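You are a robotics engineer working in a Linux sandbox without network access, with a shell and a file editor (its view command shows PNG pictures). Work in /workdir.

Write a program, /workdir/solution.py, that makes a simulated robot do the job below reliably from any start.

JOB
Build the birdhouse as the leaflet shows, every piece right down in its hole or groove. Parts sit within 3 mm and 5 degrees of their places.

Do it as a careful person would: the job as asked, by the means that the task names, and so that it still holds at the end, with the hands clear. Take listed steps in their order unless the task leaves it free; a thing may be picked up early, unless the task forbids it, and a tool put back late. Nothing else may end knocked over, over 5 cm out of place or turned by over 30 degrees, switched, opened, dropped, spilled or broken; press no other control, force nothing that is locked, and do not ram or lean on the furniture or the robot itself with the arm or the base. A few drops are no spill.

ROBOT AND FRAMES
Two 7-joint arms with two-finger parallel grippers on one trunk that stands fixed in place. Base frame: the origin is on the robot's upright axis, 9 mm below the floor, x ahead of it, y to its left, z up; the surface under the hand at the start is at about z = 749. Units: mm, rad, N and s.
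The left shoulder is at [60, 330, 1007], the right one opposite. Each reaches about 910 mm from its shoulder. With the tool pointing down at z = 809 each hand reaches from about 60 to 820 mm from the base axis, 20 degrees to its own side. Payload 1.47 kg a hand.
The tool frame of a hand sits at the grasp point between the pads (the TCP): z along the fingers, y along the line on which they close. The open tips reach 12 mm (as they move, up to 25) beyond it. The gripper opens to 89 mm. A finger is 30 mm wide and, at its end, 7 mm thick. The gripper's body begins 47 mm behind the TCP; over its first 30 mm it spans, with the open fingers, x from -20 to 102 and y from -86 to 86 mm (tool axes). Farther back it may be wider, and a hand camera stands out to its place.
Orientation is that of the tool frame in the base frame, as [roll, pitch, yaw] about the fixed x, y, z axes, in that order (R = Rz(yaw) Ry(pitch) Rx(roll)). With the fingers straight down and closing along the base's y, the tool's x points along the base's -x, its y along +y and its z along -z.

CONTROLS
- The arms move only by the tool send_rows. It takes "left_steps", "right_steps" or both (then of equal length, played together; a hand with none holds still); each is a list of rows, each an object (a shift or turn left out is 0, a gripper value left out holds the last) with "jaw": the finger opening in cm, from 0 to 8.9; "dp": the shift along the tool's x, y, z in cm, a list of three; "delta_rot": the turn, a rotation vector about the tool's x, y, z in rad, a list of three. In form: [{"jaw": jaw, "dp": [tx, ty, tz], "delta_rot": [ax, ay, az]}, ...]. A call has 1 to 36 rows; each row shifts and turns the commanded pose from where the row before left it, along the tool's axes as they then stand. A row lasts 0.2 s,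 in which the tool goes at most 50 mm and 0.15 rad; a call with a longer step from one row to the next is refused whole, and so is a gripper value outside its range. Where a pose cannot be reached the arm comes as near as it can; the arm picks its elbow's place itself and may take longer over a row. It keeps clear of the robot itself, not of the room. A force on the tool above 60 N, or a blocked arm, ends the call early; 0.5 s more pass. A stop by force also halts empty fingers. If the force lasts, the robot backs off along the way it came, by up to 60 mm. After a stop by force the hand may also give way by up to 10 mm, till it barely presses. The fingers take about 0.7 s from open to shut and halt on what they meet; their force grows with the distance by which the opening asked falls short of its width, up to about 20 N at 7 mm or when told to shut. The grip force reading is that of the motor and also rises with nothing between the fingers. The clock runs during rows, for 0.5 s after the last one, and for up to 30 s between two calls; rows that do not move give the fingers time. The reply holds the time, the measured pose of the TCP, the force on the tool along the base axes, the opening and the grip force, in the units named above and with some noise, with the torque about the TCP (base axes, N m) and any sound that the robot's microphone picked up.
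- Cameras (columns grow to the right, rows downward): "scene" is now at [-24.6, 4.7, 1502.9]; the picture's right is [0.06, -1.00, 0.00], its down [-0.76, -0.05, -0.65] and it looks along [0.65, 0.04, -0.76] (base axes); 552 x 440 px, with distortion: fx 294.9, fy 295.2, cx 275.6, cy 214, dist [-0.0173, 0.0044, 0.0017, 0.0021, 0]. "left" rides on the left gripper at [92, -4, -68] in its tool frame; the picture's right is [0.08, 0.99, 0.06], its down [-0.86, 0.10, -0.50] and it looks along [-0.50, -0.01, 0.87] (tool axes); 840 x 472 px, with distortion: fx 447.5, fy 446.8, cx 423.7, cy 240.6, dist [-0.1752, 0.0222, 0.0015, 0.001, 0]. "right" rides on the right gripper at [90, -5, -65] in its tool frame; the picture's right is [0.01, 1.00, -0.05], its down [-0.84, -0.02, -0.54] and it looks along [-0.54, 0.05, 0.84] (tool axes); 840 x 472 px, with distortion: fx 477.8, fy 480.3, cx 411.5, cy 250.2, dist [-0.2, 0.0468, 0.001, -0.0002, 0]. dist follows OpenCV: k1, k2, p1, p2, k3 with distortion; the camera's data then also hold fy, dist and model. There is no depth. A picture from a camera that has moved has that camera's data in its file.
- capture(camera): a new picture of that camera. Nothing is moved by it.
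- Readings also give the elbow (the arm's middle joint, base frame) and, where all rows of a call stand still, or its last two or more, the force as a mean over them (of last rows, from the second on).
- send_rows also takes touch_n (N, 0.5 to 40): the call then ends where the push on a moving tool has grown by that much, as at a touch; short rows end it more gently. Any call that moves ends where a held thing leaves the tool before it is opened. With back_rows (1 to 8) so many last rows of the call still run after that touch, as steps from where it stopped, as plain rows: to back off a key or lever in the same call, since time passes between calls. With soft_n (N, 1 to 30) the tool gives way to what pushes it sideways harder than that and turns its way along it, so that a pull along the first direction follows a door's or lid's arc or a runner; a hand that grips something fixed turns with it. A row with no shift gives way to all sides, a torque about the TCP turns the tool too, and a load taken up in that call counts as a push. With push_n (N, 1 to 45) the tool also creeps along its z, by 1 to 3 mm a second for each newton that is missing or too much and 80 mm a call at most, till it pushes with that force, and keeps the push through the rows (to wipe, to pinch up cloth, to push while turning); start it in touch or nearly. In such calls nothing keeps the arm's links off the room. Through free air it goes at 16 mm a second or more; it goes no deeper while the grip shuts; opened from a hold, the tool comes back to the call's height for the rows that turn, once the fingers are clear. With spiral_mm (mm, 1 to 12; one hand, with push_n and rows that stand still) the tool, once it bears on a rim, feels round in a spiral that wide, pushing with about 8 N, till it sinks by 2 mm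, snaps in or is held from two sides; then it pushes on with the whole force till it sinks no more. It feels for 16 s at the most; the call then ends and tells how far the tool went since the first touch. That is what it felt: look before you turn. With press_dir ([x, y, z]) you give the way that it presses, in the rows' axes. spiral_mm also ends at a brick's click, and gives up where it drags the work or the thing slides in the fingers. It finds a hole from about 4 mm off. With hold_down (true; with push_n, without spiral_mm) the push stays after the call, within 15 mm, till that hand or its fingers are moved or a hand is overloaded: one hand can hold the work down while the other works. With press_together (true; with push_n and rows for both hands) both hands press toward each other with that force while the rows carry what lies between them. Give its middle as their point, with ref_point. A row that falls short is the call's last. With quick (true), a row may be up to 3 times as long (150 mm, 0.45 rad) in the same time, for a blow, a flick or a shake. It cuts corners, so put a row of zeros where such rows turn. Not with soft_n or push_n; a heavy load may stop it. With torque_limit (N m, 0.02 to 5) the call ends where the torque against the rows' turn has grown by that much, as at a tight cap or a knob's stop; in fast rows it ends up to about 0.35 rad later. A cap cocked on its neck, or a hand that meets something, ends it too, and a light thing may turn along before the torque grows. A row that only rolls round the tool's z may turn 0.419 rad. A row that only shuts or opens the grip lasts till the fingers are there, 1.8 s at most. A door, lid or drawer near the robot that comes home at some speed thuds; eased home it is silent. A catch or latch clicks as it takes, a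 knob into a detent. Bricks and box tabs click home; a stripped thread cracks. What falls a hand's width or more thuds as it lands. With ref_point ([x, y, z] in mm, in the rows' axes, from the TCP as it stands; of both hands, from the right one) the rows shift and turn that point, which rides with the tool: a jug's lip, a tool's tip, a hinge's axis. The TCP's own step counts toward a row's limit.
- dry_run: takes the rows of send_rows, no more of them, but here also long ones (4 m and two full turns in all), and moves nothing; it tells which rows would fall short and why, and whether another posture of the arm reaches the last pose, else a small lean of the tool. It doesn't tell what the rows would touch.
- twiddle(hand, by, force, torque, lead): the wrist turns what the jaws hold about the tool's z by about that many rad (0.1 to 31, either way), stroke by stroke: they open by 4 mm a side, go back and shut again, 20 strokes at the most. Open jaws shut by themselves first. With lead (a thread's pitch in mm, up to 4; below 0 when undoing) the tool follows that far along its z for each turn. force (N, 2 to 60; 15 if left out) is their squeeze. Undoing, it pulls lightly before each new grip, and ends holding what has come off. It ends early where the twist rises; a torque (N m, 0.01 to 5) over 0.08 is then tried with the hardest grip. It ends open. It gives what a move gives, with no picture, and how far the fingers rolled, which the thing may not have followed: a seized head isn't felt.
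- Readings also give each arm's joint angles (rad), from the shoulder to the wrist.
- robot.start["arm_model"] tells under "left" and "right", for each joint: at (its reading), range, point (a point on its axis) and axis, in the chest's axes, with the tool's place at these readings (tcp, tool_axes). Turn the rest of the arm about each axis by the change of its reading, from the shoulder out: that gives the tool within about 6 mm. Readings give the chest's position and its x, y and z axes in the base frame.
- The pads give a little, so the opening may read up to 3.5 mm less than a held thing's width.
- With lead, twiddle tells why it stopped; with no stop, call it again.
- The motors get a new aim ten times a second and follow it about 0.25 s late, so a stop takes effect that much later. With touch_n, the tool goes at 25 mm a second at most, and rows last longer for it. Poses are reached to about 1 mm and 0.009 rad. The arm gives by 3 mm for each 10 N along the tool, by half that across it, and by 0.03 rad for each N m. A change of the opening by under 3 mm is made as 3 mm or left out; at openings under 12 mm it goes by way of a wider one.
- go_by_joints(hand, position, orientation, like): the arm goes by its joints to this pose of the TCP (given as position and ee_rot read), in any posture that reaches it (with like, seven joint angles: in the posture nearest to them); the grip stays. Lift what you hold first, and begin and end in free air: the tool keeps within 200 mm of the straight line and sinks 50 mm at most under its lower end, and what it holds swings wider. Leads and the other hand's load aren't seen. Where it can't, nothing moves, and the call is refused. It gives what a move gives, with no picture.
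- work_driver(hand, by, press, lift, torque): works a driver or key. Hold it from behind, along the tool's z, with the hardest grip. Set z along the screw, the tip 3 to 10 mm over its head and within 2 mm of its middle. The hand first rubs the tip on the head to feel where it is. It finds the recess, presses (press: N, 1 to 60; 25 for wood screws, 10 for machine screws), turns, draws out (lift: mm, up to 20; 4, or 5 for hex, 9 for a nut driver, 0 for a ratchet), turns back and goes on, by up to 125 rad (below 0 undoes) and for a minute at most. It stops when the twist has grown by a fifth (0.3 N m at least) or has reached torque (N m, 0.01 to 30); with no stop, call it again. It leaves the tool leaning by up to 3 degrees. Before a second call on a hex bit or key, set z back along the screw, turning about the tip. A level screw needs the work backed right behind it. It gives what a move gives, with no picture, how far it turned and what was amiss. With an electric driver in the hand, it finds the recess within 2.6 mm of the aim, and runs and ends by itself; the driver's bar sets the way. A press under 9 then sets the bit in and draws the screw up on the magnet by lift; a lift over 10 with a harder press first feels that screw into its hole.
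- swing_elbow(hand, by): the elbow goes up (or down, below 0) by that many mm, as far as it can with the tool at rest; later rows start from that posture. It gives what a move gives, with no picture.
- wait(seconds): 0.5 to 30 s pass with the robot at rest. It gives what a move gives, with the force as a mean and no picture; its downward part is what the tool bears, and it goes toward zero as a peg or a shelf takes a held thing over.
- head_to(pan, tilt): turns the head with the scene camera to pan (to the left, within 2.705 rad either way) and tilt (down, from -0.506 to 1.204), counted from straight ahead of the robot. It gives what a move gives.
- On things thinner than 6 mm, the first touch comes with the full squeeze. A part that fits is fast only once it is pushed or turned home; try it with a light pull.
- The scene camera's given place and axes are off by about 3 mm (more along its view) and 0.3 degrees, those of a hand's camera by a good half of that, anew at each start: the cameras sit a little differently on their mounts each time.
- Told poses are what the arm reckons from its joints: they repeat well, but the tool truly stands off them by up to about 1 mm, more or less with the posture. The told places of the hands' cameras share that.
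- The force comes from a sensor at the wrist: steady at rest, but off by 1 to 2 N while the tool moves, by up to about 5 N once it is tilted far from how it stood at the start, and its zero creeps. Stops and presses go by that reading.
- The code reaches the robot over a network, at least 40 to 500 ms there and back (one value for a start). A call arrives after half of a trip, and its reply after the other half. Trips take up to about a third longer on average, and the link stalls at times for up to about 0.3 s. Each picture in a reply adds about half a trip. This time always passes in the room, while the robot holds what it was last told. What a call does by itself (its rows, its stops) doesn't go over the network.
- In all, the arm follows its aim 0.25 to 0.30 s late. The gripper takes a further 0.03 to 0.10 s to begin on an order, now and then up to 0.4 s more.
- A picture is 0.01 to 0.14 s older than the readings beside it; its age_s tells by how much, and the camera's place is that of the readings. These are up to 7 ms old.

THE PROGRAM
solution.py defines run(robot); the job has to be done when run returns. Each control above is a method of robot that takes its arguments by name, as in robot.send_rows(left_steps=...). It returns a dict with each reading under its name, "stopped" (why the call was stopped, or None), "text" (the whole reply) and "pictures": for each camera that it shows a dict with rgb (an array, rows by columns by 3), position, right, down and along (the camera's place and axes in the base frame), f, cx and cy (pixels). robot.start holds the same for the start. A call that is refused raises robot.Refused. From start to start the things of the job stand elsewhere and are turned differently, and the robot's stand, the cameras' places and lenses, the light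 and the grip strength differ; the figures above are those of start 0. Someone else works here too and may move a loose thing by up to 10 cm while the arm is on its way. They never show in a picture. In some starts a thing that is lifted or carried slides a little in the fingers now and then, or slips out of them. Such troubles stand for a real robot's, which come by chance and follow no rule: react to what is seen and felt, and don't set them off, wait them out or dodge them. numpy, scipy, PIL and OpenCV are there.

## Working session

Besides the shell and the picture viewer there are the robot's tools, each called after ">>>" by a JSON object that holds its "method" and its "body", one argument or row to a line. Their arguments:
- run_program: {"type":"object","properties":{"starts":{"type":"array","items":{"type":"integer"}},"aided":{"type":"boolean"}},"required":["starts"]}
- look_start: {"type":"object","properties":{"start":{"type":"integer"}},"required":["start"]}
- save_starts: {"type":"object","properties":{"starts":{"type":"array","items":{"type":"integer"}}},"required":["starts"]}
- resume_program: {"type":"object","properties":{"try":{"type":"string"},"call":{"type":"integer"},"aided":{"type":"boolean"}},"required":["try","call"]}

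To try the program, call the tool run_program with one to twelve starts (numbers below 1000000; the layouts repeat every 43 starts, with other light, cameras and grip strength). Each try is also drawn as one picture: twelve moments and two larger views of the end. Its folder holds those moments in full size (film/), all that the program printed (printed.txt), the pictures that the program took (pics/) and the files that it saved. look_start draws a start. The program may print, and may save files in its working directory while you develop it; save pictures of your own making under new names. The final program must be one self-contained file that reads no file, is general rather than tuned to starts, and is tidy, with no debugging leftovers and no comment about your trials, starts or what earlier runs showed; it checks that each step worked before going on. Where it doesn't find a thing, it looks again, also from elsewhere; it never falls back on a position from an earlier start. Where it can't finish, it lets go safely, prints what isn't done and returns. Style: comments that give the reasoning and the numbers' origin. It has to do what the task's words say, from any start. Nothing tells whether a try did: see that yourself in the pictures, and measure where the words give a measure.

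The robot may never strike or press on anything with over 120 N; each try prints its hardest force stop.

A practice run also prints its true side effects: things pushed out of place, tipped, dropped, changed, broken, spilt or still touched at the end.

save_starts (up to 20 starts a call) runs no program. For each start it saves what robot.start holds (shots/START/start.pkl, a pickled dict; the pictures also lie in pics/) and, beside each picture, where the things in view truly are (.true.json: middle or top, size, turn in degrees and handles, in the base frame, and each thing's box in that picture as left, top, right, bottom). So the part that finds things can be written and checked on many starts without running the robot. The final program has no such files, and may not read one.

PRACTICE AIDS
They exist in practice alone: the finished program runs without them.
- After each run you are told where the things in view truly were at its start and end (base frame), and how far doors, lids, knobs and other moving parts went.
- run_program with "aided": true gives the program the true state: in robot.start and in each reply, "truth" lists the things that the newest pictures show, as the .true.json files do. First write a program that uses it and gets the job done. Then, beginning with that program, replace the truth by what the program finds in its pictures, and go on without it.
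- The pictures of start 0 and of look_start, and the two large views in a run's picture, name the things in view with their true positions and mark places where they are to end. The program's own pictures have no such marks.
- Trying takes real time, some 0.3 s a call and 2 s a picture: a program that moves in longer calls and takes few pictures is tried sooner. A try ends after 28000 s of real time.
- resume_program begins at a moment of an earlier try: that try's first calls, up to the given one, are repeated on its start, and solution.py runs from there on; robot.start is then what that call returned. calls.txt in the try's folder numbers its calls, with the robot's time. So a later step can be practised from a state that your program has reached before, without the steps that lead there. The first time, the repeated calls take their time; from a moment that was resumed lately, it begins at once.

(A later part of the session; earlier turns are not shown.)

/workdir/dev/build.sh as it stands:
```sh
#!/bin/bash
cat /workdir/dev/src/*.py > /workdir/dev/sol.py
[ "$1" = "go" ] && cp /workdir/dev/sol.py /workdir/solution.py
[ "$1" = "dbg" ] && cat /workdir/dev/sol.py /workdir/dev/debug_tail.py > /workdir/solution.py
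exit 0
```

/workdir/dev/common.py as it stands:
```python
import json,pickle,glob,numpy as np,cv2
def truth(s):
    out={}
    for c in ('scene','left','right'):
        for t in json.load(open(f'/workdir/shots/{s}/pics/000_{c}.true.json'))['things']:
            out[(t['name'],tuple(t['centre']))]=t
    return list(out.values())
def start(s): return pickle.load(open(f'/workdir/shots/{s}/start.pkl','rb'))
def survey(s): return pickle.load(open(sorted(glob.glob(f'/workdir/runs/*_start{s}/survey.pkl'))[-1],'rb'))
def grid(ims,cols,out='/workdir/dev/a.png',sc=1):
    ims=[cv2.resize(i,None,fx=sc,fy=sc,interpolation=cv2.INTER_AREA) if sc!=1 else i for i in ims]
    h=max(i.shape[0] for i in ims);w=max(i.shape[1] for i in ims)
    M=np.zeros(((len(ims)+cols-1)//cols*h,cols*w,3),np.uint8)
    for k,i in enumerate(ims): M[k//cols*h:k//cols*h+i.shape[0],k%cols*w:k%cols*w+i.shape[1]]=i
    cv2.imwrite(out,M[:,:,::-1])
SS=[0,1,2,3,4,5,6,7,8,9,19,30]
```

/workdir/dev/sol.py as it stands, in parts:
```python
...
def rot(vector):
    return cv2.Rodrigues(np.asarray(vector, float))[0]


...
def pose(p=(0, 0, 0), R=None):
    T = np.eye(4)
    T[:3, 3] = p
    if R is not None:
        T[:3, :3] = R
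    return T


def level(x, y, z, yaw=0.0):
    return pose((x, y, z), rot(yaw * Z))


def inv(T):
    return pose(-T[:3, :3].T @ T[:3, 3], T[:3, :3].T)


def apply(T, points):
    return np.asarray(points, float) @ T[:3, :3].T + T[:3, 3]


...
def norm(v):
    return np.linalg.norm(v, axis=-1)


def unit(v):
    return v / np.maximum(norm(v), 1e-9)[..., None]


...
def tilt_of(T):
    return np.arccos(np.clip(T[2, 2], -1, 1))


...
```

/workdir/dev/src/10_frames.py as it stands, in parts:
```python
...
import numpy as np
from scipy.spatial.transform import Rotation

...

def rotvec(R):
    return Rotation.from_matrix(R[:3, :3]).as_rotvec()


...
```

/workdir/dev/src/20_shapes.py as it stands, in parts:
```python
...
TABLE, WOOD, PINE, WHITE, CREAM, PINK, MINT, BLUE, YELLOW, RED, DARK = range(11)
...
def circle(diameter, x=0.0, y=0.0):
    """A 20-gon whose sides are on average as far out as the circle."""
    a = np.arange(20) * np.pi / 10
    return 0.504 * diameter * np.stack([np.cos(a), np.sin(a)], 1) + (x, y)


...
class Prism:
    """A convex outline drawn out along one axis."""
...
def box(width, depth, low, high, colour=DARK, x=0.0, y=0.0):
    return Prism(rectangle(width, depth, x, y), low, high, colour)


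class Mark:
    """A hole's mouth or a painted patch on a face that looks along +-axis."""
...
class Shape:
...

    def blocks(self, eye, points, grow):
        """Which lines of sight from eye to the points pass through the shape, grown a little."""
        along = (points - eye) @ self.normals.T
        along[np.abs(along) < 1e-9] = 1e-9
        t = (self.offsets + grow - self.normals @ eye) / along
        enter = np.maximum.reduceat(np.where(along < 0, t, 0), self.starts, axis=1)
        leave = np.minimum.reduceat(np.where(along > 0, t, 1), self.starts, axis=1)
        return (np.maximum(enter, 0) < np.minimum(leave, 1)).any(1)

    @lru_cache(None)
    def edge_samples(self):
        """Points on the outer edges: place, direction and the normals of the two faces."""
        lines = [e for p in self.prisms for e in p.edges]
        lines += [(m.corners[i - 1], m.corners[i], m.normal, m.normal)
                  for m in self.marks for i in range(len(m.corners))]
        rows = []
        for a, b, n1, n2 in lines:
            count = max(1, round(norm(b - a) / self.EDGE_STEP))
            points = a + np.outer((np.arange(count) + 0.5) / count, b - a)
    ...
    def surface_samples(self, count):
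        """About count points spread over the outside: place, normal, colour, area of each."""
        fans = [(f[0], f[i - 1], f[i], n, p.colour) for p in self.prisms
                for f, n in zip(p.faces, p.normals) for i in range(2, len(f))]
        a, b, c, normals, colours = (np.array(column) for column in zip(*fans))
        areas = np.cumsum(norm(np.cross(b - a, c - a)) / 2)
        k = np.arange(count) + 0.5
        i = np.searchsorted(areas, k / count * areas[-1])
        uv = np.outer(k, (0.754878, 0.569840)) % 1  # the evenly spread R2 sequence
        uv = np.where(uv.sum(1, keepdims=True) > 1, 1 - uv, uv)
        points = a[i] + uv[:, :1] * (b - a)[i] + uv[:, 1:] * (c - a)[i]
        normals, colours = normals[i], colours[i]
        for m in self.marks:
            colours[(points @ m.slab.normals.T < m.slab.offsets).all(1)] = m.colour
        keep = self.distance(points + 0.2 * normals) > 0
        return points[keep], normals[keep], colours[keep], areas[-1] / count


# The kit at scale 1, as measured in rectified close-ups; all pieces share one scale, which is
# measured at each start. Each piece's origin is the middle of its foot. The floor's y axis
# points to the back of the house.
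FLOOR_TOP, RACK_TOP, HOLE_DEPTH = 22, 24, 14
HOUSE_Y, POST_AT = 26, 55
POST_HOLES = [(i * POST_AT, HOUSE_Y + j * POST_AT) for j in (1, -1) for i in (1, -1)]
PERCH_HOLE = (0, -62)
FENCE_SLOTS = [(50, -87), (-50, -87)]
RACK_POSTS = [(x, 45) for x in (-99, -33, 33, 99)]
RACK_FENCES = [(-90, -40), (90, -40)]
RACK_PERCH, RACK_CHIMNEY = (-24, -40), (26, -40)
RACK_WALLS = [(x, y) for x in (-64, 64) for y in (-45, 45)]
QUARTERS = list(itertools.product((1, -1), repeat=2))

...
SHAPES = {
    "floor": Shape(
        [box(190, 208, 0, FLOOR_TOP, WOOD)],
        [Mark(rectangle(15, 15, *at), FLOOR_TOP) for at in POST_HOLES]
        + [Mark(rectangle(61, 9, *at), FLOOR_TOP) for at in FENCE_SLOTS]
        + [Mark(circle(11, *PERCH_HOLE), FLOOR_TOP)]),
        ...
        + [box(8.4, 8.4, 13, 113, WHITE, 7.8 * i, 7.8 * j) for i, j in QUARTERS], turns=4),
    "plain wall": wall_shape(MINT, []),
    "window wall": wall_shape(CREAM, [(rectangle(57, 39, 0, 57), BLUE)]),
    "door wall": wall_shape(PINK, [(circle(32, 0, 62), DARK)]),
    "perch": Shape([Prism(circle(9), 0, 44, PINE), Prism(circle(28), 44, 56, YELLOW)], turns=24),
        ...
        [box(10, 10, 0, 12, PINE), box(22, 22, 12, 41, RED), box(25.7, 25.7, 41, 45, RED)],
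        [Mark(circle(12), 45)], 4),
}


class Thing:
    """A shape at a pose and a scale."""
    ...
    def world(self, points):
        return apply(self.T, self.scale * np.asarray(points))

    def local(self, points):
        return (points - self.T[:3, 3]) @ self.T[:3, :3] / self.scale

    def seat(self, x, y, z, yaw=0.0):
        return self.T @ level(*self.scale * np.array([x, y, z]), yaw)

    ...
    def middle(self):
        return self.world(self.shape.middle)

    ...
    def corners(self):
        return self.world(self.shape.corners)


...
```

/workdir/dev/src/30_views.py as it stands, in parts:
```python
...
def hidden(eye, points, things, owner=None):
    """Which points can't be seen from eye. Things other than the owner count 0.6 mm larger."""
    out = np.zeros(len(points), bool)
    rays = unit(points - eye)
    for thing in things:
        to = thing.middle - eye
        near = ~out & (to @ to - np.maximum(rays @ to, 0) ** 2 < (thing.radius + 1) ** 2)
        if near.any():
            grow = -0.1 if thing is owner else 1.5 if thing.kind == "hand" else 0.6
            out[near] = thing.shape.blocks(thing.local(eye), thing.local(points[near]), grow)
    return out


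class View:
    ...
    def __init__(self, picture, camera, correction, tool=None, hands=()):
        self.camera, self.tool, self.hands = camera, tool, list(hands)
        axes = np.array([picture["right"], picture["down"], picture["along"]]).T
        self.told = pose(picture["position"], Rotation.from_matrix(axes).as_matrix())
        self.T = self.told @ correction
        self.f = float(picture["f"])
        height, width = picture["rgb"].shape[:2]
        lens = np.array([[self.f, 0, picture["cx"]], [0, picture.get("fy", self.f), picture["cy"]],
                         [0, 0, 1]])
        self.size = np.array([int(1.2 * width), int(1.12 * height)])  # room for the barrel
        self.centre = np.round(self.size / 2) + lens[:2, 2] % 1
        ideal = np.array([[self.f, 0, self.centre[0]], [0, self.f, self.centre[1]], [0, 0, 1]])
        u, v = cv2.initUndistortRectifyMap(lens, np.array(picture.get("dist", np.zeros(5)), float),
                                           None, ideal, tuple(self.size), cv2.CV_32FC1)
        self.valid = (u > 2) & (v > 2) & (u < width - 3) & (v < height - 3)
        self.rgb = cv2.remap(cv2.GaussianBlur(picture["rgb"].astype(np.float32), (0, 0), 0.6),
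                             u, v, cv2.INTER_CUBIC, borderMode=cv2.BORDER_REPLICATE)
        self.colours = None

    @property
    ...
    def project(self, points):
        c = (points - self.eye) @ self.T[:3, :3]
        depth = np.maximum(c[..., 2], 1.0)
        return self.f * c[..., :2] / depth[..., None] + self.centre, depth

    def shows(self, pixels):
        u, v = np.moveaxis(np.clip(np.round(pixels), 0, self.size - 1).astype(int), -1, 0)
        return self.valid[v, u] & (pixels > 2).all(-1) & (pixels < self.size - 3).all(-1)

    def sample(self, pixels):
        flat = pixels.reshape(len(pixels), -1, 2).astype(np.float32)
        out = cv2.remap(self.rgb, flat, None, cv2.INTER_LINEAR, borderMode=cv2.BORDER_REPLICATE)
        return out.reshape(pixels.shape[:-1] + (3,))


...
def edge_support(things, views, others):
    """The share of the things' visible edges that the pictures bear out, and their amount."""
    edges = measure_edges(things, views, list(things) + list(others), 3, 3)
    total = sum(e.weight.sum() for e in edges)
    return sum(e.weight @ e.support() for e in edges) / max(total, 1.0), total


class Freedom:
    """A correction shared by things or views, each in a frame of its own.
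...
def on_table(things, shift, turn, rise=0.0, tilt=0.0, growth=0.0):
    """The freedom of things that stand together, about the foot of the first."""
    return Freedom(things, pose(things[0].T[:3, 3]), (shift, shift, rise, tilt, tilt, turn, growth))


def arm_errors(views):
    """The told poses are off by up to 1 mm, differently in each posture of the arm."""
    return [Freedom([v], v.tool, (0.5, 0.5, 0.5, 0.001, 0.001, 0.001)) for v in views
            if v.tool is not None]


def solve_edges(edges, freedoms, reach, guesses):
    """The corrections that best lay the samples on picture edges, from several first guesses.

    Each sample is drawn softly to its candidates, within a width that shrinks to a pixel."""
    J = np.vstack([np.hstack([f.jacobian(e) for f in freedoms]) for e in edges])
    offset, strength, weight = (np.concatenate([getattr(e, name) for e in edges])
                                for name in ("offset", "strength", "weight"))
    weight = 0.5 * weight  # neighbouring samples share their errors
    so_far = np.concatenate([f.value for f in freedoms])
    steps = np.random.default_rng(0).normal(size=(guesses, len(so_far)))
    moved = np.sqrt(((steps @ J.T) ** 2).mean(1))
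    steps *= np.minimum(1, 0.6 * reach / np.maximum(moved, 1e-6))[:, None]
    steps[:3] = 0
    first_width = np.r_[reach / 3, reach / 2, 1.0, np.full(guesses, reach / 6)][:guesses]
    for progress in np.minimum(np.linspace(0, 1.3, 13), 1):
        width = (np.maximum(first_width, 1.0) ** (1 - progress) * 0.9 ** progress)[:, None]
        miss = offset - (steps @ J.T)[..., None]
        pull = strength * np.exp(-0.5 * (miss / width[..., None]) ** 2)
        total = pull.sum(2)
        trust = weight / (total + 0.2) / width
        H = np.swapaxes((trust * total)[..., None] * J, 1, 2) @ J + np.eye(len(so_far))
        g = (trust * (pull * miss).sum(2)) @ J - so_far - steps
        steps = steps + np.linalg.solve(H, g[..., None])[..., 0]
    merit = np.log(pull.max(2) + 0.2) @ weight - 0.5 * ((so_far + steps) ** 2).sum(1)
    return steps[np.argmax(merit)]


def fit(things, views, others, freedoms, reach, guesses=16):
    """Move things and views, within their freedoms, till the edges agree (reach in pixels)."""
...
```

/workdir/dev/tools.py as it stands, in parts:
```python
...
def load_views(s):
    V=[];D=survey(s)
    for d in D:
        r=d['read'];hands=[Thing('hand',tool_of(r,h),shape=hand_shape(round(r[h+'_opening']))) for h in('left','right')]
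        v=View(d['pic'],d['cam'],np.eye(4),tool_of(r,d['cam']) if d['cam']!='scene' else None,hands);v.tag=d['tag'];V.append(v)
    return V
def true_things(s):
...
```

View /workdir/dev/a.png

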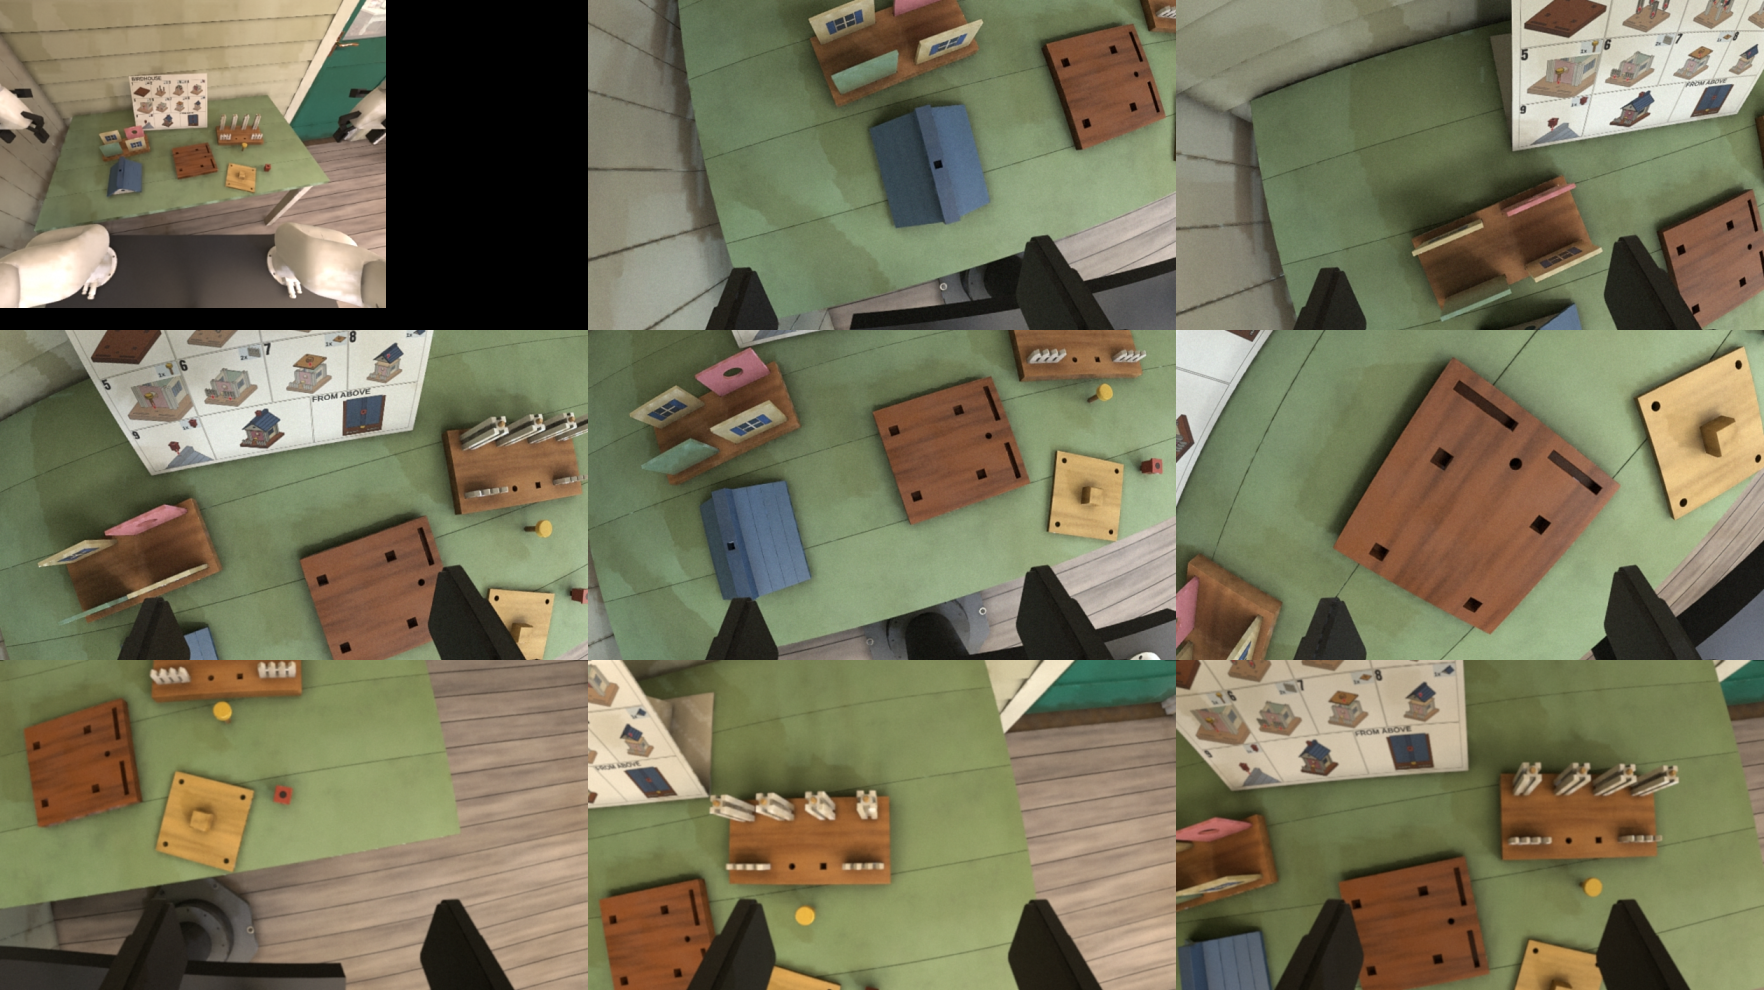

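```bash
cd /workdir/dev && python - <<'EOF'
import re
p='src/20_shapes.py';s=open(p).read()
old=s[s.index("    def blocks(self, eye, points, grow):"):s.index("    @lru_cache(None)\n    def edge_samples")]
new='''    def entries(self, eye, points, grow=0.0):
        """How far along each line from eye (0) to a point (1) it enters each prism, if at all."""
        along = (points - eye) @ self.normals.T
        along[np.abs(along) < 1e-9] = 1e-9
        t = (self.offsets + grow - self.normals @ eye) / along
        enter = np.maximum.reduceat(np.where(along < 0, t, 0), self.starts, axis=1)
        leave = np.minimum.reduceat(np.where(along > 0, t, 1), self.starts, axis=1)
        return np.where(enter < leave, enter, np.inf)

'''
s=s.replace(old,new)
s=s.replace('''        [Mark(circle(12), 45)], 4),
}''','''        [Mark(circle(12), 45)], 4),
    "leaflet": Shape([Prism([(-95, 0), (95, 0), (42, 265)], -210, 210, WHITE, 0)]),
}''')
open(p,'w').write(s)
p='src/30_views.py';s=open(p).read()
s=s.replace("            out[near] = thing.shape.blocks(thing.local(eye), thing.local(points[near]), grow)\n","            entries = thing.shape.entries(thing.local(eye), thing.local(points[near]), grow)\n            out[near] = entries.min(1) < 1\n")
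s=s.replace("        self.colours = None\n","        self.misfits = None  # see paint_misfits\n")
open(p,'w').write(s)
EOF
cat > src/40_search.py <<'EOF'
# ----------------------------------------------------------------------------------------------
# Searching by colour, for poses near enough that the edges can take over
# ----------------------------------------------------------------------------------------------

# A pixel's tint is (log R/G, log G/B, log G). Taken against the tint of the table top in the same
# camera, it hardly depends on light and colour cast. For each paint, from TABLE to DARK, as
# sampled on the kit: the mean (3), the deviations (3) and the correlations (3).
PAINTS = np.array([
    (0.00, 0.00, -0.01, 0.018, 0.037, 0.19, 0.17, -0.32, -0.67),
    (0.50, 0.36, 1.06, 0.090, 0.134, 0.22, 0.13, -0.02, -0.05),
    (0.33, 0.26, 1.57, 0.059, 0.103, 0.31, 0.01, -0.04, -0.53),
    (0.18, 0.01, 1.59, 0.044, 0.075, 0.29, 0.36, -0.51, -0.55),
    (0.19, 0.09, 1.65, 0.051, 0.077, 0.25, 0.18, -0.43, -0.46),
    (0.54, -0.13, 1.28, 0.070, 0.100, 0.23, -0.34, -0.35, -0.44),
    (-0.02, 0.05, 1.46, 0.046, 0.058, 0.22, 0.27, -0.44, -0.43),
    (-0.02, -0.30, 1.13, 0.053, 0.100, 0.28, 0.46, 0.06, -0.25),
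    (0.25, 0.54, 1.75, 0.070, 0.162, 0.25, 0.65, -0.51, -0.35),
    (0.61, 0.18, 0.91, 0.116, 0.152, 0.33, -0.14, -0.30, -0.21),
    (0.58, 0.30, 0.27, 0.180, 0.220, 0.65, 0.33, -0.70, -0.20)])
CAST_SHARE = (0.8, 0.5, 0.7)  # so much of a change in the table's tint shows on the other paints
GREEN, GREEN_SPREAD = np.array([-0.09, 0.34, 4.85]), np.array([0.06, 0.07, 0.3])


def tints(rgb):
    return np.log(np.maximum(rgb, 0) + 8) @ np.array([[1, 0, 0], [-1, 1, 1], [0, -1, 0]], "f")


def table_tint(views, points):
    """The commonest tint about the table's green, at points that mostly lie on the table."""
    pixels = [v.project(points)[0] for v in views]
    seen = tints(np.vstack([v.sample(p)[v.shows(p)] for v, p in zip(views, pixels)]))
    tint = GREEN
    for width in np.linspace(2, 0.5, 12):
        weight = np.exp(-0.5 * norm((seen - tint) / GREEN_SPREAD / width) ** 2) + 1e-12
        tint = weight @ seen / weight.sum()
    return tint


def paint_misfits(view, table):
    """At every second pixel, how ill each paint fits: -2 log of a Student's t with 6 degrees."""
    seen = tints(view.rgb[::2, ::2])
    layers = []
    for paint, row in enumerate(PAINTS):
        a, b, c = row[6:]
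        spread = np.outer(row[3:6], row[3:6]) * [[1, a, b], [a, 1, c], [b, c, 1]]
        off = seen - row[:3] - table * (1 if paint == TABLE else np.array(CAST_SHARE))
        squares = (off @ np.linalg.inv(spread) * off).sum(2)
        layers.append(9 * np.log1p(squares / 6) + np.log(np.linalg.det(spread)))
    return np.stack(layers, 2).astype(np.float32)


class Evidence:
    """What a view shows that the known things don't explain, for each paint: 1 where a pixel has
    that paint, 0 where it has some other new one, and -1 where it looks as expected."""

    def __init__(self, view, known):
        self.view = view
        misfits = view.misfits
        v, u = 2 * np.indices(misfits.shape[:2])
        rays = np.dstack([(np.dstack([u, v]) - view.centre) / view.f, np.ones(u.shape)])
        rays = unit(rays) @ view.T[:3, :3].T
        self.range = np.where(view.valid[::2, ::2], 2000.0, 0.0)  # to the first known surface
        expected = np.full(u.shape, TABLE)
        for thing in list(known) + view.hands:
            to = thing.middle - view.eye
            near = to @ to - np.maximum(rays @ to, 0) ** 2 < thing.radius ** 2
            entries = 2000 * thing.shape.entries(
                thing.local(view.eye), thing.local(view.eye + 2000 * rays[near]), 0.7)
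            paints = np.array([p.colour for p in thing.shape.prisms])[entries.argmin(1)]
            expected[near] = np.where(entries.min(1) < self.range[near], paints, expected[near])
            self.range[near] = np.minimum(entries.min(1), self.range[near])
        better = (np.take_along_axis(misfits, expected[..., None], 2) - misfits) / 3
        most = better.max(2, keepdims=True)
        self.maps = (np.clip(np.minimum(better, 1.5 + better - most), -1, 1)
                     + np.clip(2 * most - 1, -1, 1)) / 2

    def at(self, points, paints):
        """The evidence at these points, and whether they could be seen."""
        pixels = np.round(self.view.project(points)[0] / 2)
        u, v = np.moveaxis(np.clip(pixels, 0, (self.view.size - 1) // 2).astype(int), -1, 0)
        seen = ((u == pixels[..., 0]) & (v == pixels[..., 1])
                & (norm(points - self.view.eye) < self.range[v, u] + 5))
        return seen * self.maps[v, u, paints], seen


def mean_evidence(evidence, points, paint):
    values, seen = zip(*(e.at(points, paint) for e in evidence))
    return np.sum(values, 0) / (np.sum(seen, 0) + 0.5)


def plane_grid(low, high, z, step):
    x, y = np.mgrid[low[0]:high[0]:step, low[1]:high[1]:step]
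    return np.dstack([x, y, np.full(x.shape, z)])


class Template:
    """Samples of the surface of things that stand together, in the frame of the first."""

    def __init__(self, things):
        rows = []
        for thing in things:
            count = 400 if thing is things[0] else 60
            points, normals, paints, area = thing.shape.surface_samples(count)
            T = inv(things[0].T) @ thing.T
            rows.append((apply(T, thing.scale * points), normals @ T[:3, :3].T, paints,
                         np.full(len(points), area)))
        self.points, self.normals, self.paints, self.areas = map(np.concatenate, zip(*rows))
        self.middle = things[0].scale * things[0].shape.middle
        self.radius = things[0].radius

    def scores(self, R, p, evidence):
        """The mean evidence on the surface in sight, at each orientation and middle."""
        points = (self.points - self.middle) @ np.swapaxes(R, 1, 2) + p[:, None]
        normals = self.normals @ np.swapaxes(R, 1, 2)
        total, amount = 0, 0.2 * self.areas.sum()  # a glimpse proves less than a full view
        for e in evidence:
            facing = self.areas * np.maximum((normals * unit(e.view.eye - points)).sum(2), 0)
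            values, seen = e.at(points, self.paints)
            total, amount = total + (facing * values).sum(1), amount + (facing * seen).sum(1)
        return total / amount

    def climb(self, R, p, evidence, free):
        """Better a pose by random steps that shrink: (score, pose). Unless free, it stays level."""
        random = np.random.default_rng(0)
        spread = np.r_[0.15 * self.radius * np.array([1, 1, free]), 0.3 * np.array([free, free, 1])]
        for size in np.geomspace(1, 0.1, 14 if free else 7):
            steps = size * spread * random.normal(size=(24, 6))
            steps[0] = 0
            turned, moved = Rotation.from_rotvec(steps[:, 3:]).as_matrix() @ R, p + steps[:, :3]
            scores = self.scores(turned, moved, evidence)
            R, p = turned[scores.argmax()], moved[scores.argmax()]
        return scores.max(), pose(p - R @ self.middle, R)


def likely_spots(evidence, grid, allowed, paint, size, count):
    """The count points of the grid round which the paint is densest, size apart."""
    step = norm(grid[1, 0] - grid[0, 0])
    density = np.maximum(mean_evidence(evidence, grid, paint), 0) * allowed
    density = cv2.GaussianBlur(density.astype(np.float32), (0, 0), 0.35 * size / step)
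    spots = []
    while len(spots) < count and density.max() > 0.02:
        spots.append(grid.reshape(-1, 3)[density.argmax()])
        density[norm(grid - spots[-1]) < size] = 0
    return spots


def rough_poses(things, rests, spots, evidence, free, count):
    """The best distinct poses of the first thing, from each way to rest at each spot."""
    template, first = Template(things), things[0]
    starts = []
    for spot, rest in itertools.product(spots, rests):
        turns = first.shape.turns if tilt_of(rest) < 0.1 else 1
        yaws = np.arange(0, 2 * np.pi / turns - 0.01, np.pi / 6)
        R = np.array([rot(yaw * Z) @ rest[:3, :3] for yaw in yaws])
        p = np.r_[spot[:2], spot[2] if free else apply(rest, template.middle)[2]]
        scores = template.scores(R, np.tile(p, (len(R), 1)), evidence)
        starts += [(scores[i], R[i], p) for i in np.argsort(-scores)[:4]]
    starts.sort(key=lambda start: -start[0])
    climbed = [template.climb(R, p, evidence, free) for _, R, p in starts[:4 * count]]
    best = []
    for score, T in sorted(climbed, key=lambda result: -result[0]):
        if all(apart(first.at(T), other) > 0.3 * first.radius for _, other in best):
            best.append((score, T))
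    return best[:count]


def likenesses(thing, T):
    """The poses in which the thing looks as it does at T."""
    turns = thing.shape.turns
    return [T @ level(0, 0, 0, 2 * np.pi * k / turns) for k in range(turns)]


def apart(thing, T):
    """How far the thing's farthest corner is from its place at the pose T or at one like it."""
    return min(norm(thing.at(like).corners - thing.corners).max() for like in likenesses(thing, T))


EOF
cat > t6.py <<'EOF'
from tools import *
import sys
ims=[]
for s in SS:
    V=load_views(s);V=[V[i] for i in (0,1,2,3,4,9,10,11,12)]
    t=time.time()
    for c in ('scene','left','right'):
        W=[v for v in V if v.camera==c];tt=table_tint(W,plane_grid((350,-400),(750,400),740,8))
        for v in W: v.misfits=paint_misfits(v,tt)
    t1=time.time()
    E=[Evidence(v,[]) for v in V];t2=time.time()
    G=plane_grid((100,-900),(1300,900),740,5)
    M=np.dstack([mean_evidence(E,G,p) for p in range(11)])
    pal=np.array([(60,110,60),(150,80,30),(220,180,100),(255,255,255),(240,230,190),(255,130,180),(150,230,190),(50,80,200),(255,230,0),(220,20,20),(20,20,20)])
    im=pal[M[...,1:].argmax(2)+1]*np.clip(M[...,1:].max(2),0,1)[...,None];im[M[...,0]<-.25]=(0,70,0)
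    ims.append(im[::-1,::-1].astype(np.uint8));print(s,round(t1-t,1),round(t2-t1,1),round(time.time()-t2,1))
grid(ims,4,sc=1.3)
EOF
./build.sh && python t6.py
```

```text
0 0.5 1.1 0.6
1 0.4 1.2 0.8
2 0.5 1.1 0.6
3 0.4 1.1 0.6
4 0.5 1.1 0.6
5 0.5 1.1 0.6
6 0.5 1.1 0.6
7 0.5 1.1 0.6
8 0.4 1.0 0.6
9 0.5 1.0 0.6
19 0.4 1.1 0.8
30 0.5 1.1 0.6
```

View /workdir/dev/a.png

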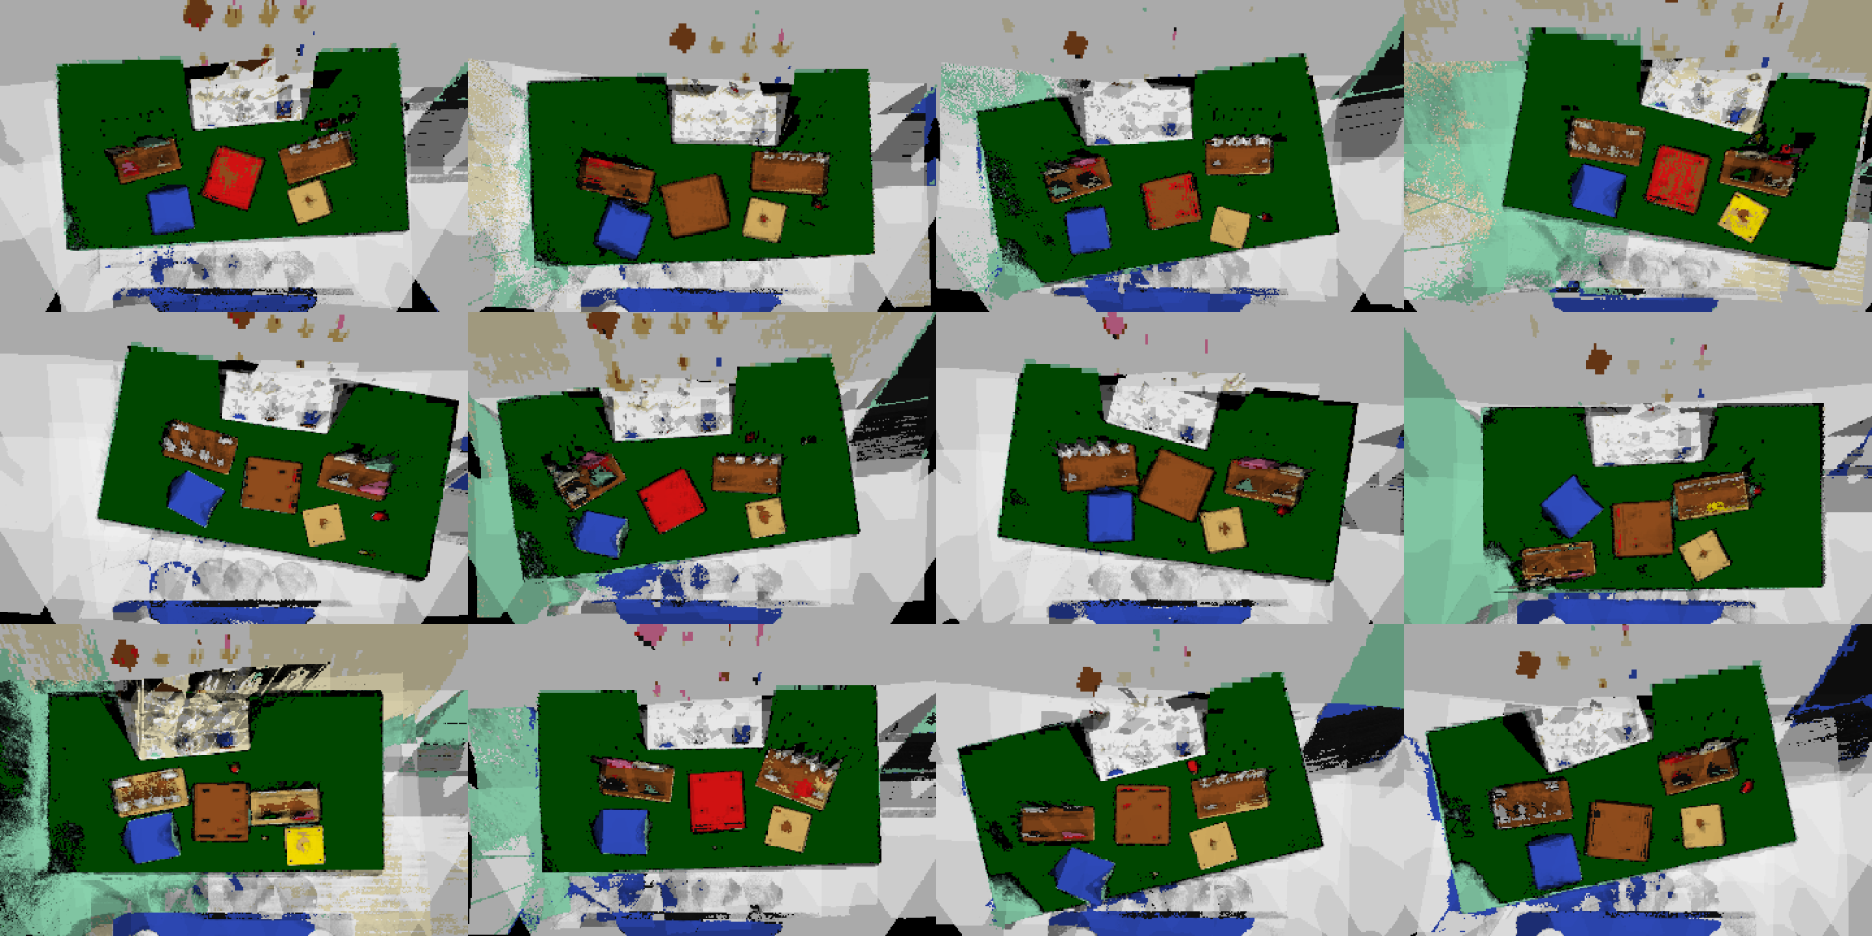

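```bash
cd /workdir/dev && python - <<'EOF'
p='src/40_search.py';s=open(p).read()
s=s.replace("1.5 + better - most)","1.5 + 0.6 * (better - most))")
open(p,'w').write(s)
p='src/10_frames.py';s=open(p).read()
s=s.replace("from scipy.spatial.transform","from scipy.spatial import ConvexHull\nfrom scipy.spatial.transform")
s=s.replace('''def rotvec(R):''','''def turn_between(a, b):
    """The shortest turn from one unit vector to another, as a rotation vector."""
    axis = np.cross(a, b)
    return np.arctan2(norm(axis), a @ b) * (unit(axis) if norm(axis) > 1e-8 else X)


def rotvec(R):''')
open(p,'w').write(s)
p='src/20_shapes.py';s=open(p).read()
s=s.replace('''areas[-1] / count

''','''areas[-1] / count

    @lru_cache(None)
    def rests(self):
        """The poses in which it can rest on the plane z = 0, the upright one first."""
        centre = self.surface_samples(400)[0].mean(0)
        planes = ConvexHull(self.corners).equations
        found = {}
        for plane in sorted(planes, key=lambda plane: plane[2]):
            foot = centre - (plane[:3] @ centre + plane[3]) * plane[:3]
            if (planes[:, :3] @ foot + planes[:, 3]).max() < 0.01:
                found.setdefault((round(plane[2], 1), round(plane[3])),
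                                 pose(-plane[3] * Z, rot(turn_between(plane[:3], -Z))))
        return list(found.values())

''')
open(p,'w').write(s)
p='src/30_views.py';s=open(p).read()
s=s.replace('''def solve_edges(''','''def mount_errors(views):
    """How each camera may sit off its told place: the scene camera by 3 mm and 0.3 degrees."""
    freedoms = []
    for camera in sorted({v.camera for v in views}):
        own = [v for v in views if v.camera == camera]
        spread = np.array([3, 3, 4, 0.006, 0.006, 0.006]) * (1 if camera == "scene" else 0.55)
        freedoms.append(Freedom(own, [v.T for v in own], spread))
    return freedoms


def solve_edges(''')
open(p,'w').write(s)
EOF
cat > src/50_scene.py <<'EOF'
# ----------------------------------------------------------------------------------------------
# What stands where
# ----------------------------------------------------------------------------------------------

TABLE_GUESS = 745  # the height of the top as told, good to about 15 mm; it is then measured
SURE = 0.42  # of a thing's edges, a right pose has 0.55 to 0.9 borne out, a wrong one under 0.3
WALLS = ["plain wall", "window wall", "window wall", "door wall"]


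class Trouble(Exception):
    """A step didn't work; the text says which."""


def carried(things, T):
    """Copies of things that stand together, with the first at T."""
    return [t.at(T @ inv(things[0].T) @ t.T) for t in things]


def adopt(things, copies):
    for thing, copy in zip(things, copies):
        thing.T, thing.scale = copy.T, copy.scale


class Scene:
    def __init__(self):
        self.z, self.scale = TABLE_GUESS, 1.0
        self.table = None
        self.tints = {}  # of the table top, for each camera
        self.things = []
        self.base = {}  # for a piece, the rack or floor that it stands in

    def all(self, kind):
        return [t for t in self.things if t.kind == kind]

    def one(self, kind):
        return self.all(kind)[0]

    def group(self, thing):
        """The things that move as one with this thing, the lowest first."""
        base = self.base.get(thing, thing)
        return [base] + [t for t in self.things if self.base.get(t) is base]

    def besides(self, things):
        return [t for t in self.things if t not in things]

    def inland(self, points):
        """How far the points are inside the table's outline, seen from above."""
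        return (self.table.shape.high - np.abs(self.table.local(points)))[..., :2].min(-1)

    def rests(self, thing):
        return [pose(self.scale * T[:3, 3] + self.z * Z, T[:3, :3]) for T in thing.shape.rests()]

    def evidence(self, views, known):
        for view in views:
            if view.misfits is None:
                view.misfits = paint_misfits(view, self.tints[view.camera])
        return [Evidence(view, known) for view in views]

    def find_table(self, views):
        middle = plane_grid((350, -400), (750, 400), self.z, 8)
        for camera in {v.camera for v in views}:
            self.tints[camera] = table_tint([v for v in views if v.camera == camera], middle)
        grid = plane_grid((100, -1000), (1300, 1000), self.z, 8)
        green = mean_evidence(self.evidence(views, []), grid, TABLE) < -0.2
        green = cv2.morphologyEx(green.astype(np.uint8), cv2.MORPH_OPEN, np.ones((3, 3)))
        count, labels, stats, _ = cv2.connectedComponentsWithStats(green)
        if count < 2:
            raise Trouble("the table isn't in sight")
        top = grid[labels == 1 + stats[1:, cv2.CC_STAT_AREA].argmax()]
        centre, size, degrees = cv2.minAreaRect(top[:, :2].astype(np.float32))
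        self.table = Thing("table", level(*centre, 0, np.radians(degrees)), 1.0,
                           Shape([box(*size, 0, self.z)]))

    def search(self, things, views, near=None, free=False, seats=(), surveying=False):
        """Look for things that stand together: (support of their edges, copies as found).

        They are sought on the table (within near, a place and a distance) and at the seats; if
        free, in any attitude up to the house's height."""
        first, known = things[0], self.besides(things)
        evidence = self.evidence(views, known)
        big = first.shape.radius > 90
        rests = self.rests(first)[:1 if big and not free else None]
        points, normals, paints, _ = first.shape.surface_samples(400)
        paint = np.bincount(paints).argmax()
        heights = set()
        for rest in rests:
            upper = (paints == paint) & (normals @ rest[2, :3] > -0.5)
            heights.add(10 * round(apply(rest, first.scale * points[upper])[:, 2].mean() / 10))
        spots = []
        for z in self.z + np.arange(10, 160, 25) if free else sorted(heights):
            grid = plane_grid(self.table.corners.min(0), self.table.corners.max(0), z, 8 if big else 4)
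            allowed = self.inland(grid) > 10
            if near is not None:
                allowed &= norm((grid - near[0])[..., :2]) < near[1]
            spots += likely_spots(evidence, grid, allowed, paint, 0.8 * first.radius, 5)
        rough = rough_poses(things, rests, spots, evidence, free, 3)
        poses = [T for score, T in rough if score > 0.6 * rough[0][0]] + list(seats)
        if first.kind in ("floor", "roof", "post rack"):  # by colour, their sides look much alike
            turns = 2 if first.kind == "post rack" else 4
            poses = [T @ level(0, 0, 0, 2 * np.pi * k / turns) for T in poses
                     for k in range(turns // first.shape.turns)]
        template, best = Template(things), (-np.inf, 0.0, things)
        for T in poses:
            copies = carried(things, T)
            share = self.try_pose(copies, views, known, free, surveying)
            colour = template.scores(copies[0].T[None, :3, :3], copies[0].middle[None], evidence)[0]
            if colour > 0.1 and share + colour > best[0]:
                best = (share + colour, share, copies)
        return best[1:]

    def try_pose(self, things, views, known, free, surveying):
        """Fit things from a rough pose, and tell how well the pictures bear them out."""
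        first = things[0]
        unknown = not self.things or first.kind == "leaflet"  # its scale isn't measured yet
        tilt = 0.2 if free else 0.1 if tilt_of(first.T) > 0.5 else 0.0
        rise = 8 if free or not self.things else 1
        turn = min(0.3, 15 / first.radius)
        freedoms = [Freedom(things, pose(first.middle if tilt else first.T[:3, 3]),
                            (8, 8, rise, tilt, tilt, turn, 0.06 * unknown))]
        as_told = [v.T for v in views]
        if surveying and first.radius > 60:
            freedoms += mount_errors(views)
        for reach in (24, 10) if unknown else (12,):
            fit(things, views, known, freedoms, reach, 8)
        share, amount = edge_support(things, views, known)
        for view, T in zip(views, as_told):
            view.T = T
        return share * amount / (amount + 5)

    def kit(self, kind):
        """A new thing, with the pieces that come in it."""
        base = Thing(kind, pose(), self.scale)
        stock = {"post rack": [("post", at, 13) for at in RACK_POSTS]
                 + [("fence", at, HOLE_DEPTH) for at in RACK_FENCES],
                 "wall rack": [("plain wall", at, HOLE_DEPTH) for at in RACK_WALLS]}
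        return [base] + [Thing(name, base.seat(*at, RACK_TOP - depth), self.scale)
                         for name, at, depth in stock.get(kind, [])]

    def find_missing(self, views):
        """Look for the things not yet found, the plainest first; returns the first that fails."""
        for kind in ("roof", "post rack", "floor", "wall rack", "ceiling", "leaflet", "perch",
                     "chimney"):
            if self.all(kind):
                continue
            seats = []
            if kind == "perch":
                seats = [self.one("post rack").seat(*RACK_PERCH, RACK_TOP - HOLE_DEPTH)]
            elif kind == "chimney":
                seats = [self.one("post rack").seat(*RACK_CHIMNEY, RACK_TOP - 12)]
            share, things = self.search(self.kit(kind), views, seats=seats, surveying=True)
            debug("found", kind, share)
            if share < (0.25 if kind == "leaflet" else SURE):  # only its outline is modelled
                return kind
            self.things += things
            self.base.update({t: things[0] for t in things[1:]})
            if kind == "wall rack":
                self.tell_walls(things[1:], views)
            if kind in ("roof", "post rack", "ceiling"):
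                self.calibrate(views)
        return None

    def tell_walls(self, walls, views):
        """Give the four walls the kinds whose paints fit them best, taken together."""
        misfit = {}
        for wall, kind in itertools.product(walls, set(WALLS)):
            points, normals, paints, _ = SHAPES[kind].surface_samples(400)
            points, normals = wall.world(points), normals @ wall.T[:3, :3].T
            misfit[wall, kind] = 0
            for view in views:
                pixels = view.project(points)[0]
                facing = (normals * unit(view.eye - points)).sum(1)
                seen = (view.shows(pixels) & (facing > 0.2)
                        & ~hidden(view.eye, points, self.things + view.hands, wall))
                u, v = (pixels[seen] / 2).astype(int).T
                misfit[wall, kind] += facing[seen] @ view.misfits[v, u, paints[seen]]
        kinds = min(itertools.permutations(WALLS),
                    key=lambda kinds: sum(misfit[pair] for pair in zip(walls, kinds)))
        for wall, kind in zip(walls, kinds):
            wall.kind, wall.shape = kind, SHAPES[kind]

    def calibrate(self, views):
        """Fit the things, the table's height, the kit's scale and the cameras' mounts at once."""
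        things = self.besides(self.all("leaflet"))
        feet = [pose(self.group(t)[0].T[:3, 3]) for t in things]
        freedoms = [on_table(self.group(t), 3, 0.03) for t in things if t not in self.base]
        freedoms.append(Freedom(things, feet, (0, 0, 5, 0, 0, 0, 0.02)))
        fit(things, views, self.things, freedoms + mount_errors(views) + arm_errors(views), 8, 2)
        self.z, self.scale = things[0].T[2, 3], things[0].scale


EOF
cat > src/05_debug.py <<'EOF'
def debug(*a):
    import numpy as np
    with np.printoptions(suppress=True, precision=2, linewidth=200):
        print(*[round(float(x), 3) if isinstance(x, (float, np.floating)) else x for x in a])
EOF
cat > t7.py <<'EOF'
from tools import *
import sys
log=[]
sol.debug=lambda *a: log.append('%s %.2f'%(a[1],a[2]))
for s in map(int,sys.argv[1:]):
    V=load_views(s);V=[V[i] for i in (0,1,2,3,4,9,10,11,12)]
    t=time.time();S=Scene();S.find_table(V);log.clear();m=S.find_missing(V)
    TT=true_things(s);bad=[]
    for th in S.things:
        c=[q for q in TT if q.kind==th.kind]
        if not c: continue
        e=min(norm(q.centre-th.middle) if q.lying else apart(th,q.T) for q in c)
        if e>2.5: bad.append((th.kind,round(e,1).item()))
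    print(s,'%.0fs'%(time.time()-t),m,'z %.1f/%.0f s %.3f/%.3f'%(S.z,TT[0].T[2,3],S.scale,TT[0].scale),', '.join(log),bad,flush=True)
    pickle.dump((S.z,S.scale,S.table.T,S.table.shape.high,[(t.kind,t.T,t.scale) for t in S.things]),open(f'scene{s}.pkl','wb'))
EOF
./build.sh && python -c "
from tools import *
for k,s in SHAPES.items(): print(k,[(round(tilt_of(T),2).item(),round(T[2,3],1).item()) for T in s.rests()], round(s.radius))
"; (python t7.py 0 1 2 3 4 5 > o0.txt 2>&1 & python t7.py 6 7 8 9 19 30 > o1.txt 2>&1; wait; cat o0.txt o1.txt)
```

```text
floor [(0.0, -0.0), (1.57, 104.0), (1.57, 95.0), (3.14, 22.0)] 141
post rack [(0.0, -0.0), (1.57, 68.0), (1.57, 130.0), (3.14, 24.0)] 147
wall rack [(0.0, -0.0), (1.57, 60.0), (1.57, 125.0), (3.14, 24.0)] 139
post [(0.0, 0.0), (1.57, 12.0), (3.14, 120.4)] 61
plain wall [(0.0, -0.0), (1.57, 3.0), (1.57, 47.5), (3.14, 98.0)] 68
window wall [(0.0, -0.0), (1.57, 3.0), (1.57, 47.5), (3.14, 98.0)] 68
door wall [(0.0, -0.0), (1.57, 3.0), (1.57, 47.5), (3.14, 98.0)] 68
perch [(0.0, -0.0), (1.36, 4.4), (3.14, 56.0)] 31
fence [(0.0, -0.0), (1.57, 4.0), (1.57, 30.0), (2.36, 54.4), (3.14, 53.0)] 40
ceiling [(0.0, -0.0), (1.57, 70.0), (3.14, 33.0)] 100
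roof [(0.0, -0.0), (1.57, 83.0), (2.29, 66.2), (3.14, 88.0)] 123
chimney [(0.0, 0.0), (1.51, 10.2), (3.14, 45.0)] 29
leaflet [(0.0, 0.0), (1.57, 210.0), (1.77, 93.2), (2.05, 84.4)] 266
0 28s None z 751.6/749 s 0.952/0.956 roof 0.70, post rack 0.69, floor 0.81, wall rack 0.75, ceiling 0.75, leaflet 0.84, perch 0.65, chimney 0.61 [('roof', 3.0), ('post rack', 4.2), ('post', 3.4), ('post', 3.5), ('post', 4.1), ('post', 3.9), ('fence', 3.4), ('fence', 4.0), ('floor', 3.8), ('wall rack', 3.6), ('plain wall', 3.1), ('window wall', 3.0), ('window wall', 3.0), ('door wall', 3.0), ('ceiling', 2.8), ('perch', 3.5), ('chimney', 4.0)]
1 21s leaflet z 748.6/749 s 1.047/1.049 roof 0.65, post rack 0.69, floor 0.83, wall rack 0.76, ceiling 0.74, leaflet 0.23 [('wall rack', 2.8)]
2 4s roof z 745.0/739 s 1.000/0.941 roof 0.27 []
3 27s None z 742.7/744 s 1.026/1.028 roof 0.62, post rack 0.71, floor 0.81, wall rack 0.78, ceiling 0.76, leaflet 0.87, perch 0.68, chimney 0.57 [('roof', 3.2), ('post rack', 2.6), ('post', 2.7), ('floor', 2.8), ('wall rack', 2.6), ('window wall', 2.8), ('ceiling', 2.6), ('perch', 3.2), ('chimney', 2.5)]
4 25s None z 734.2/734 s 0.978/0.980 roof 0.65, post rack 0.67, floor 0.82, wall rack 0.69, ceiling 0.73, leaflet 0.48, perch 0.60, chimney 0.62 [('post', 2.5), ('wall rack', 3.3), ('plain wall', 3.2), ('door wall', 2.8), ('window wall', 2.7), ('window wall', 3.0), ('perch', 3.4)]
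5 26s None z 746.1/749 s 0.937/0.937 roof 0.60, post rack 0.68, floor 0.80, wall rack 0.63, ceiling 0.70, leaflet 0.78, perch 0.63, chimney 0.56 [('roof', 4.1), ('post rack', 3.3), ('post', 3.1), ('post', 3.1), ('post', 3.1), ('post', 3.2), ('fence', 3.1), ('fence', 3.1), ('floor', 4.7), ('wall rack', 3.9), ('door wall', 3.3), ('plain wall', 2.9), ('window wall', 3.1), ('window wall', 3.5), ('ceiling', 3.6), ('perch', 4.9), ('chimney', 3.0)]
6 26s None z 745.6/743 s 1.067/1.071 roof 0.69, post rack 0.69, floor 0.78, wall rack 0.74, ceiling 0.74, leaflet 0.37, perch 0.61, chimney 0.58 [('roof', 3.1), ('post rack', 4.2), ('post', 3.7), ('post', 3.7), ('post', 3.6), ('post', 3.6), ('fence', 3.5), ('fence', 3.9), ('floor', 4.3), ('wall rack', 4.9), ('window wall', 4.2), ('window wall', 4.3), ('door wall', 4.3), ('plain wall', 4.2), ('ceiling', 3.7), ('perch', 4.1), ('chimney', 4.2)]
7 26s None z 743.0/743 s 1.042/1.043 roof 0.65, post rack 0.71, floor 0.79, wall rack 0.75, ceiling 0.68, leaflet 0.37, perch 0.65, chimney 0.63 [('post', 3.0), ('fence', 2.7)]
8 27s None z 731.5/731 s 1.019/1.020 roof 0.69, post rack 0.68, floor 0.82, wall rack 0.77, ceiling 0.76, leaflet 0.79, perch 0.68, chimney 0.65 []
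9 26s None z 746.3/744 s 1.035/1.038 roof 0.61, post rack 0.65, floor 0.73, wall rack 0.66, ceiling 0.72, leaflet 0.85, perch 0.62, chimney 0.53 [('roof', 2.7), ('post rack', 3.5), ('post', 2.6), ('post', 3.7), ('fence', 2.6), ('fence', 3.4), ('floor', 4.0), ('wall rack', 3.1), ('window wall', 2.6), ('plain wall', 2.8), ('window wall', 2.6), ('ceiling', 3.1), ('perch', 3.9), ('chimney', 2.6)]
19 27s None z 731.6/733 s 1.043/1.043 roof 0.64, post rack 0.68, floor 0.77, wall rack 0.72, ceiling 0.72, leaflet 0.32, perch 0.59, chimney 0.55 [('floor', 2.8), ('perch', 2.8)]
30 28s None z 746.1/747 s 1.075/1.073 roof 0.58, post rack 0.57, floor 0.73, wall rack 0.64, ceiling 0.63, leaflet 0.28, perch 0.60, chimney 0.46 [('roof', 3.4), ('post rack', 3.8), ('post', 2.8), ('post', 2.6), ('post', 3.2), ('fence', 3.2), ('fence', 2.9), ('wall rack', 3.1), ('door wall', 2.6), ('perch', 2.9), ('chimney', 2.9)]
```

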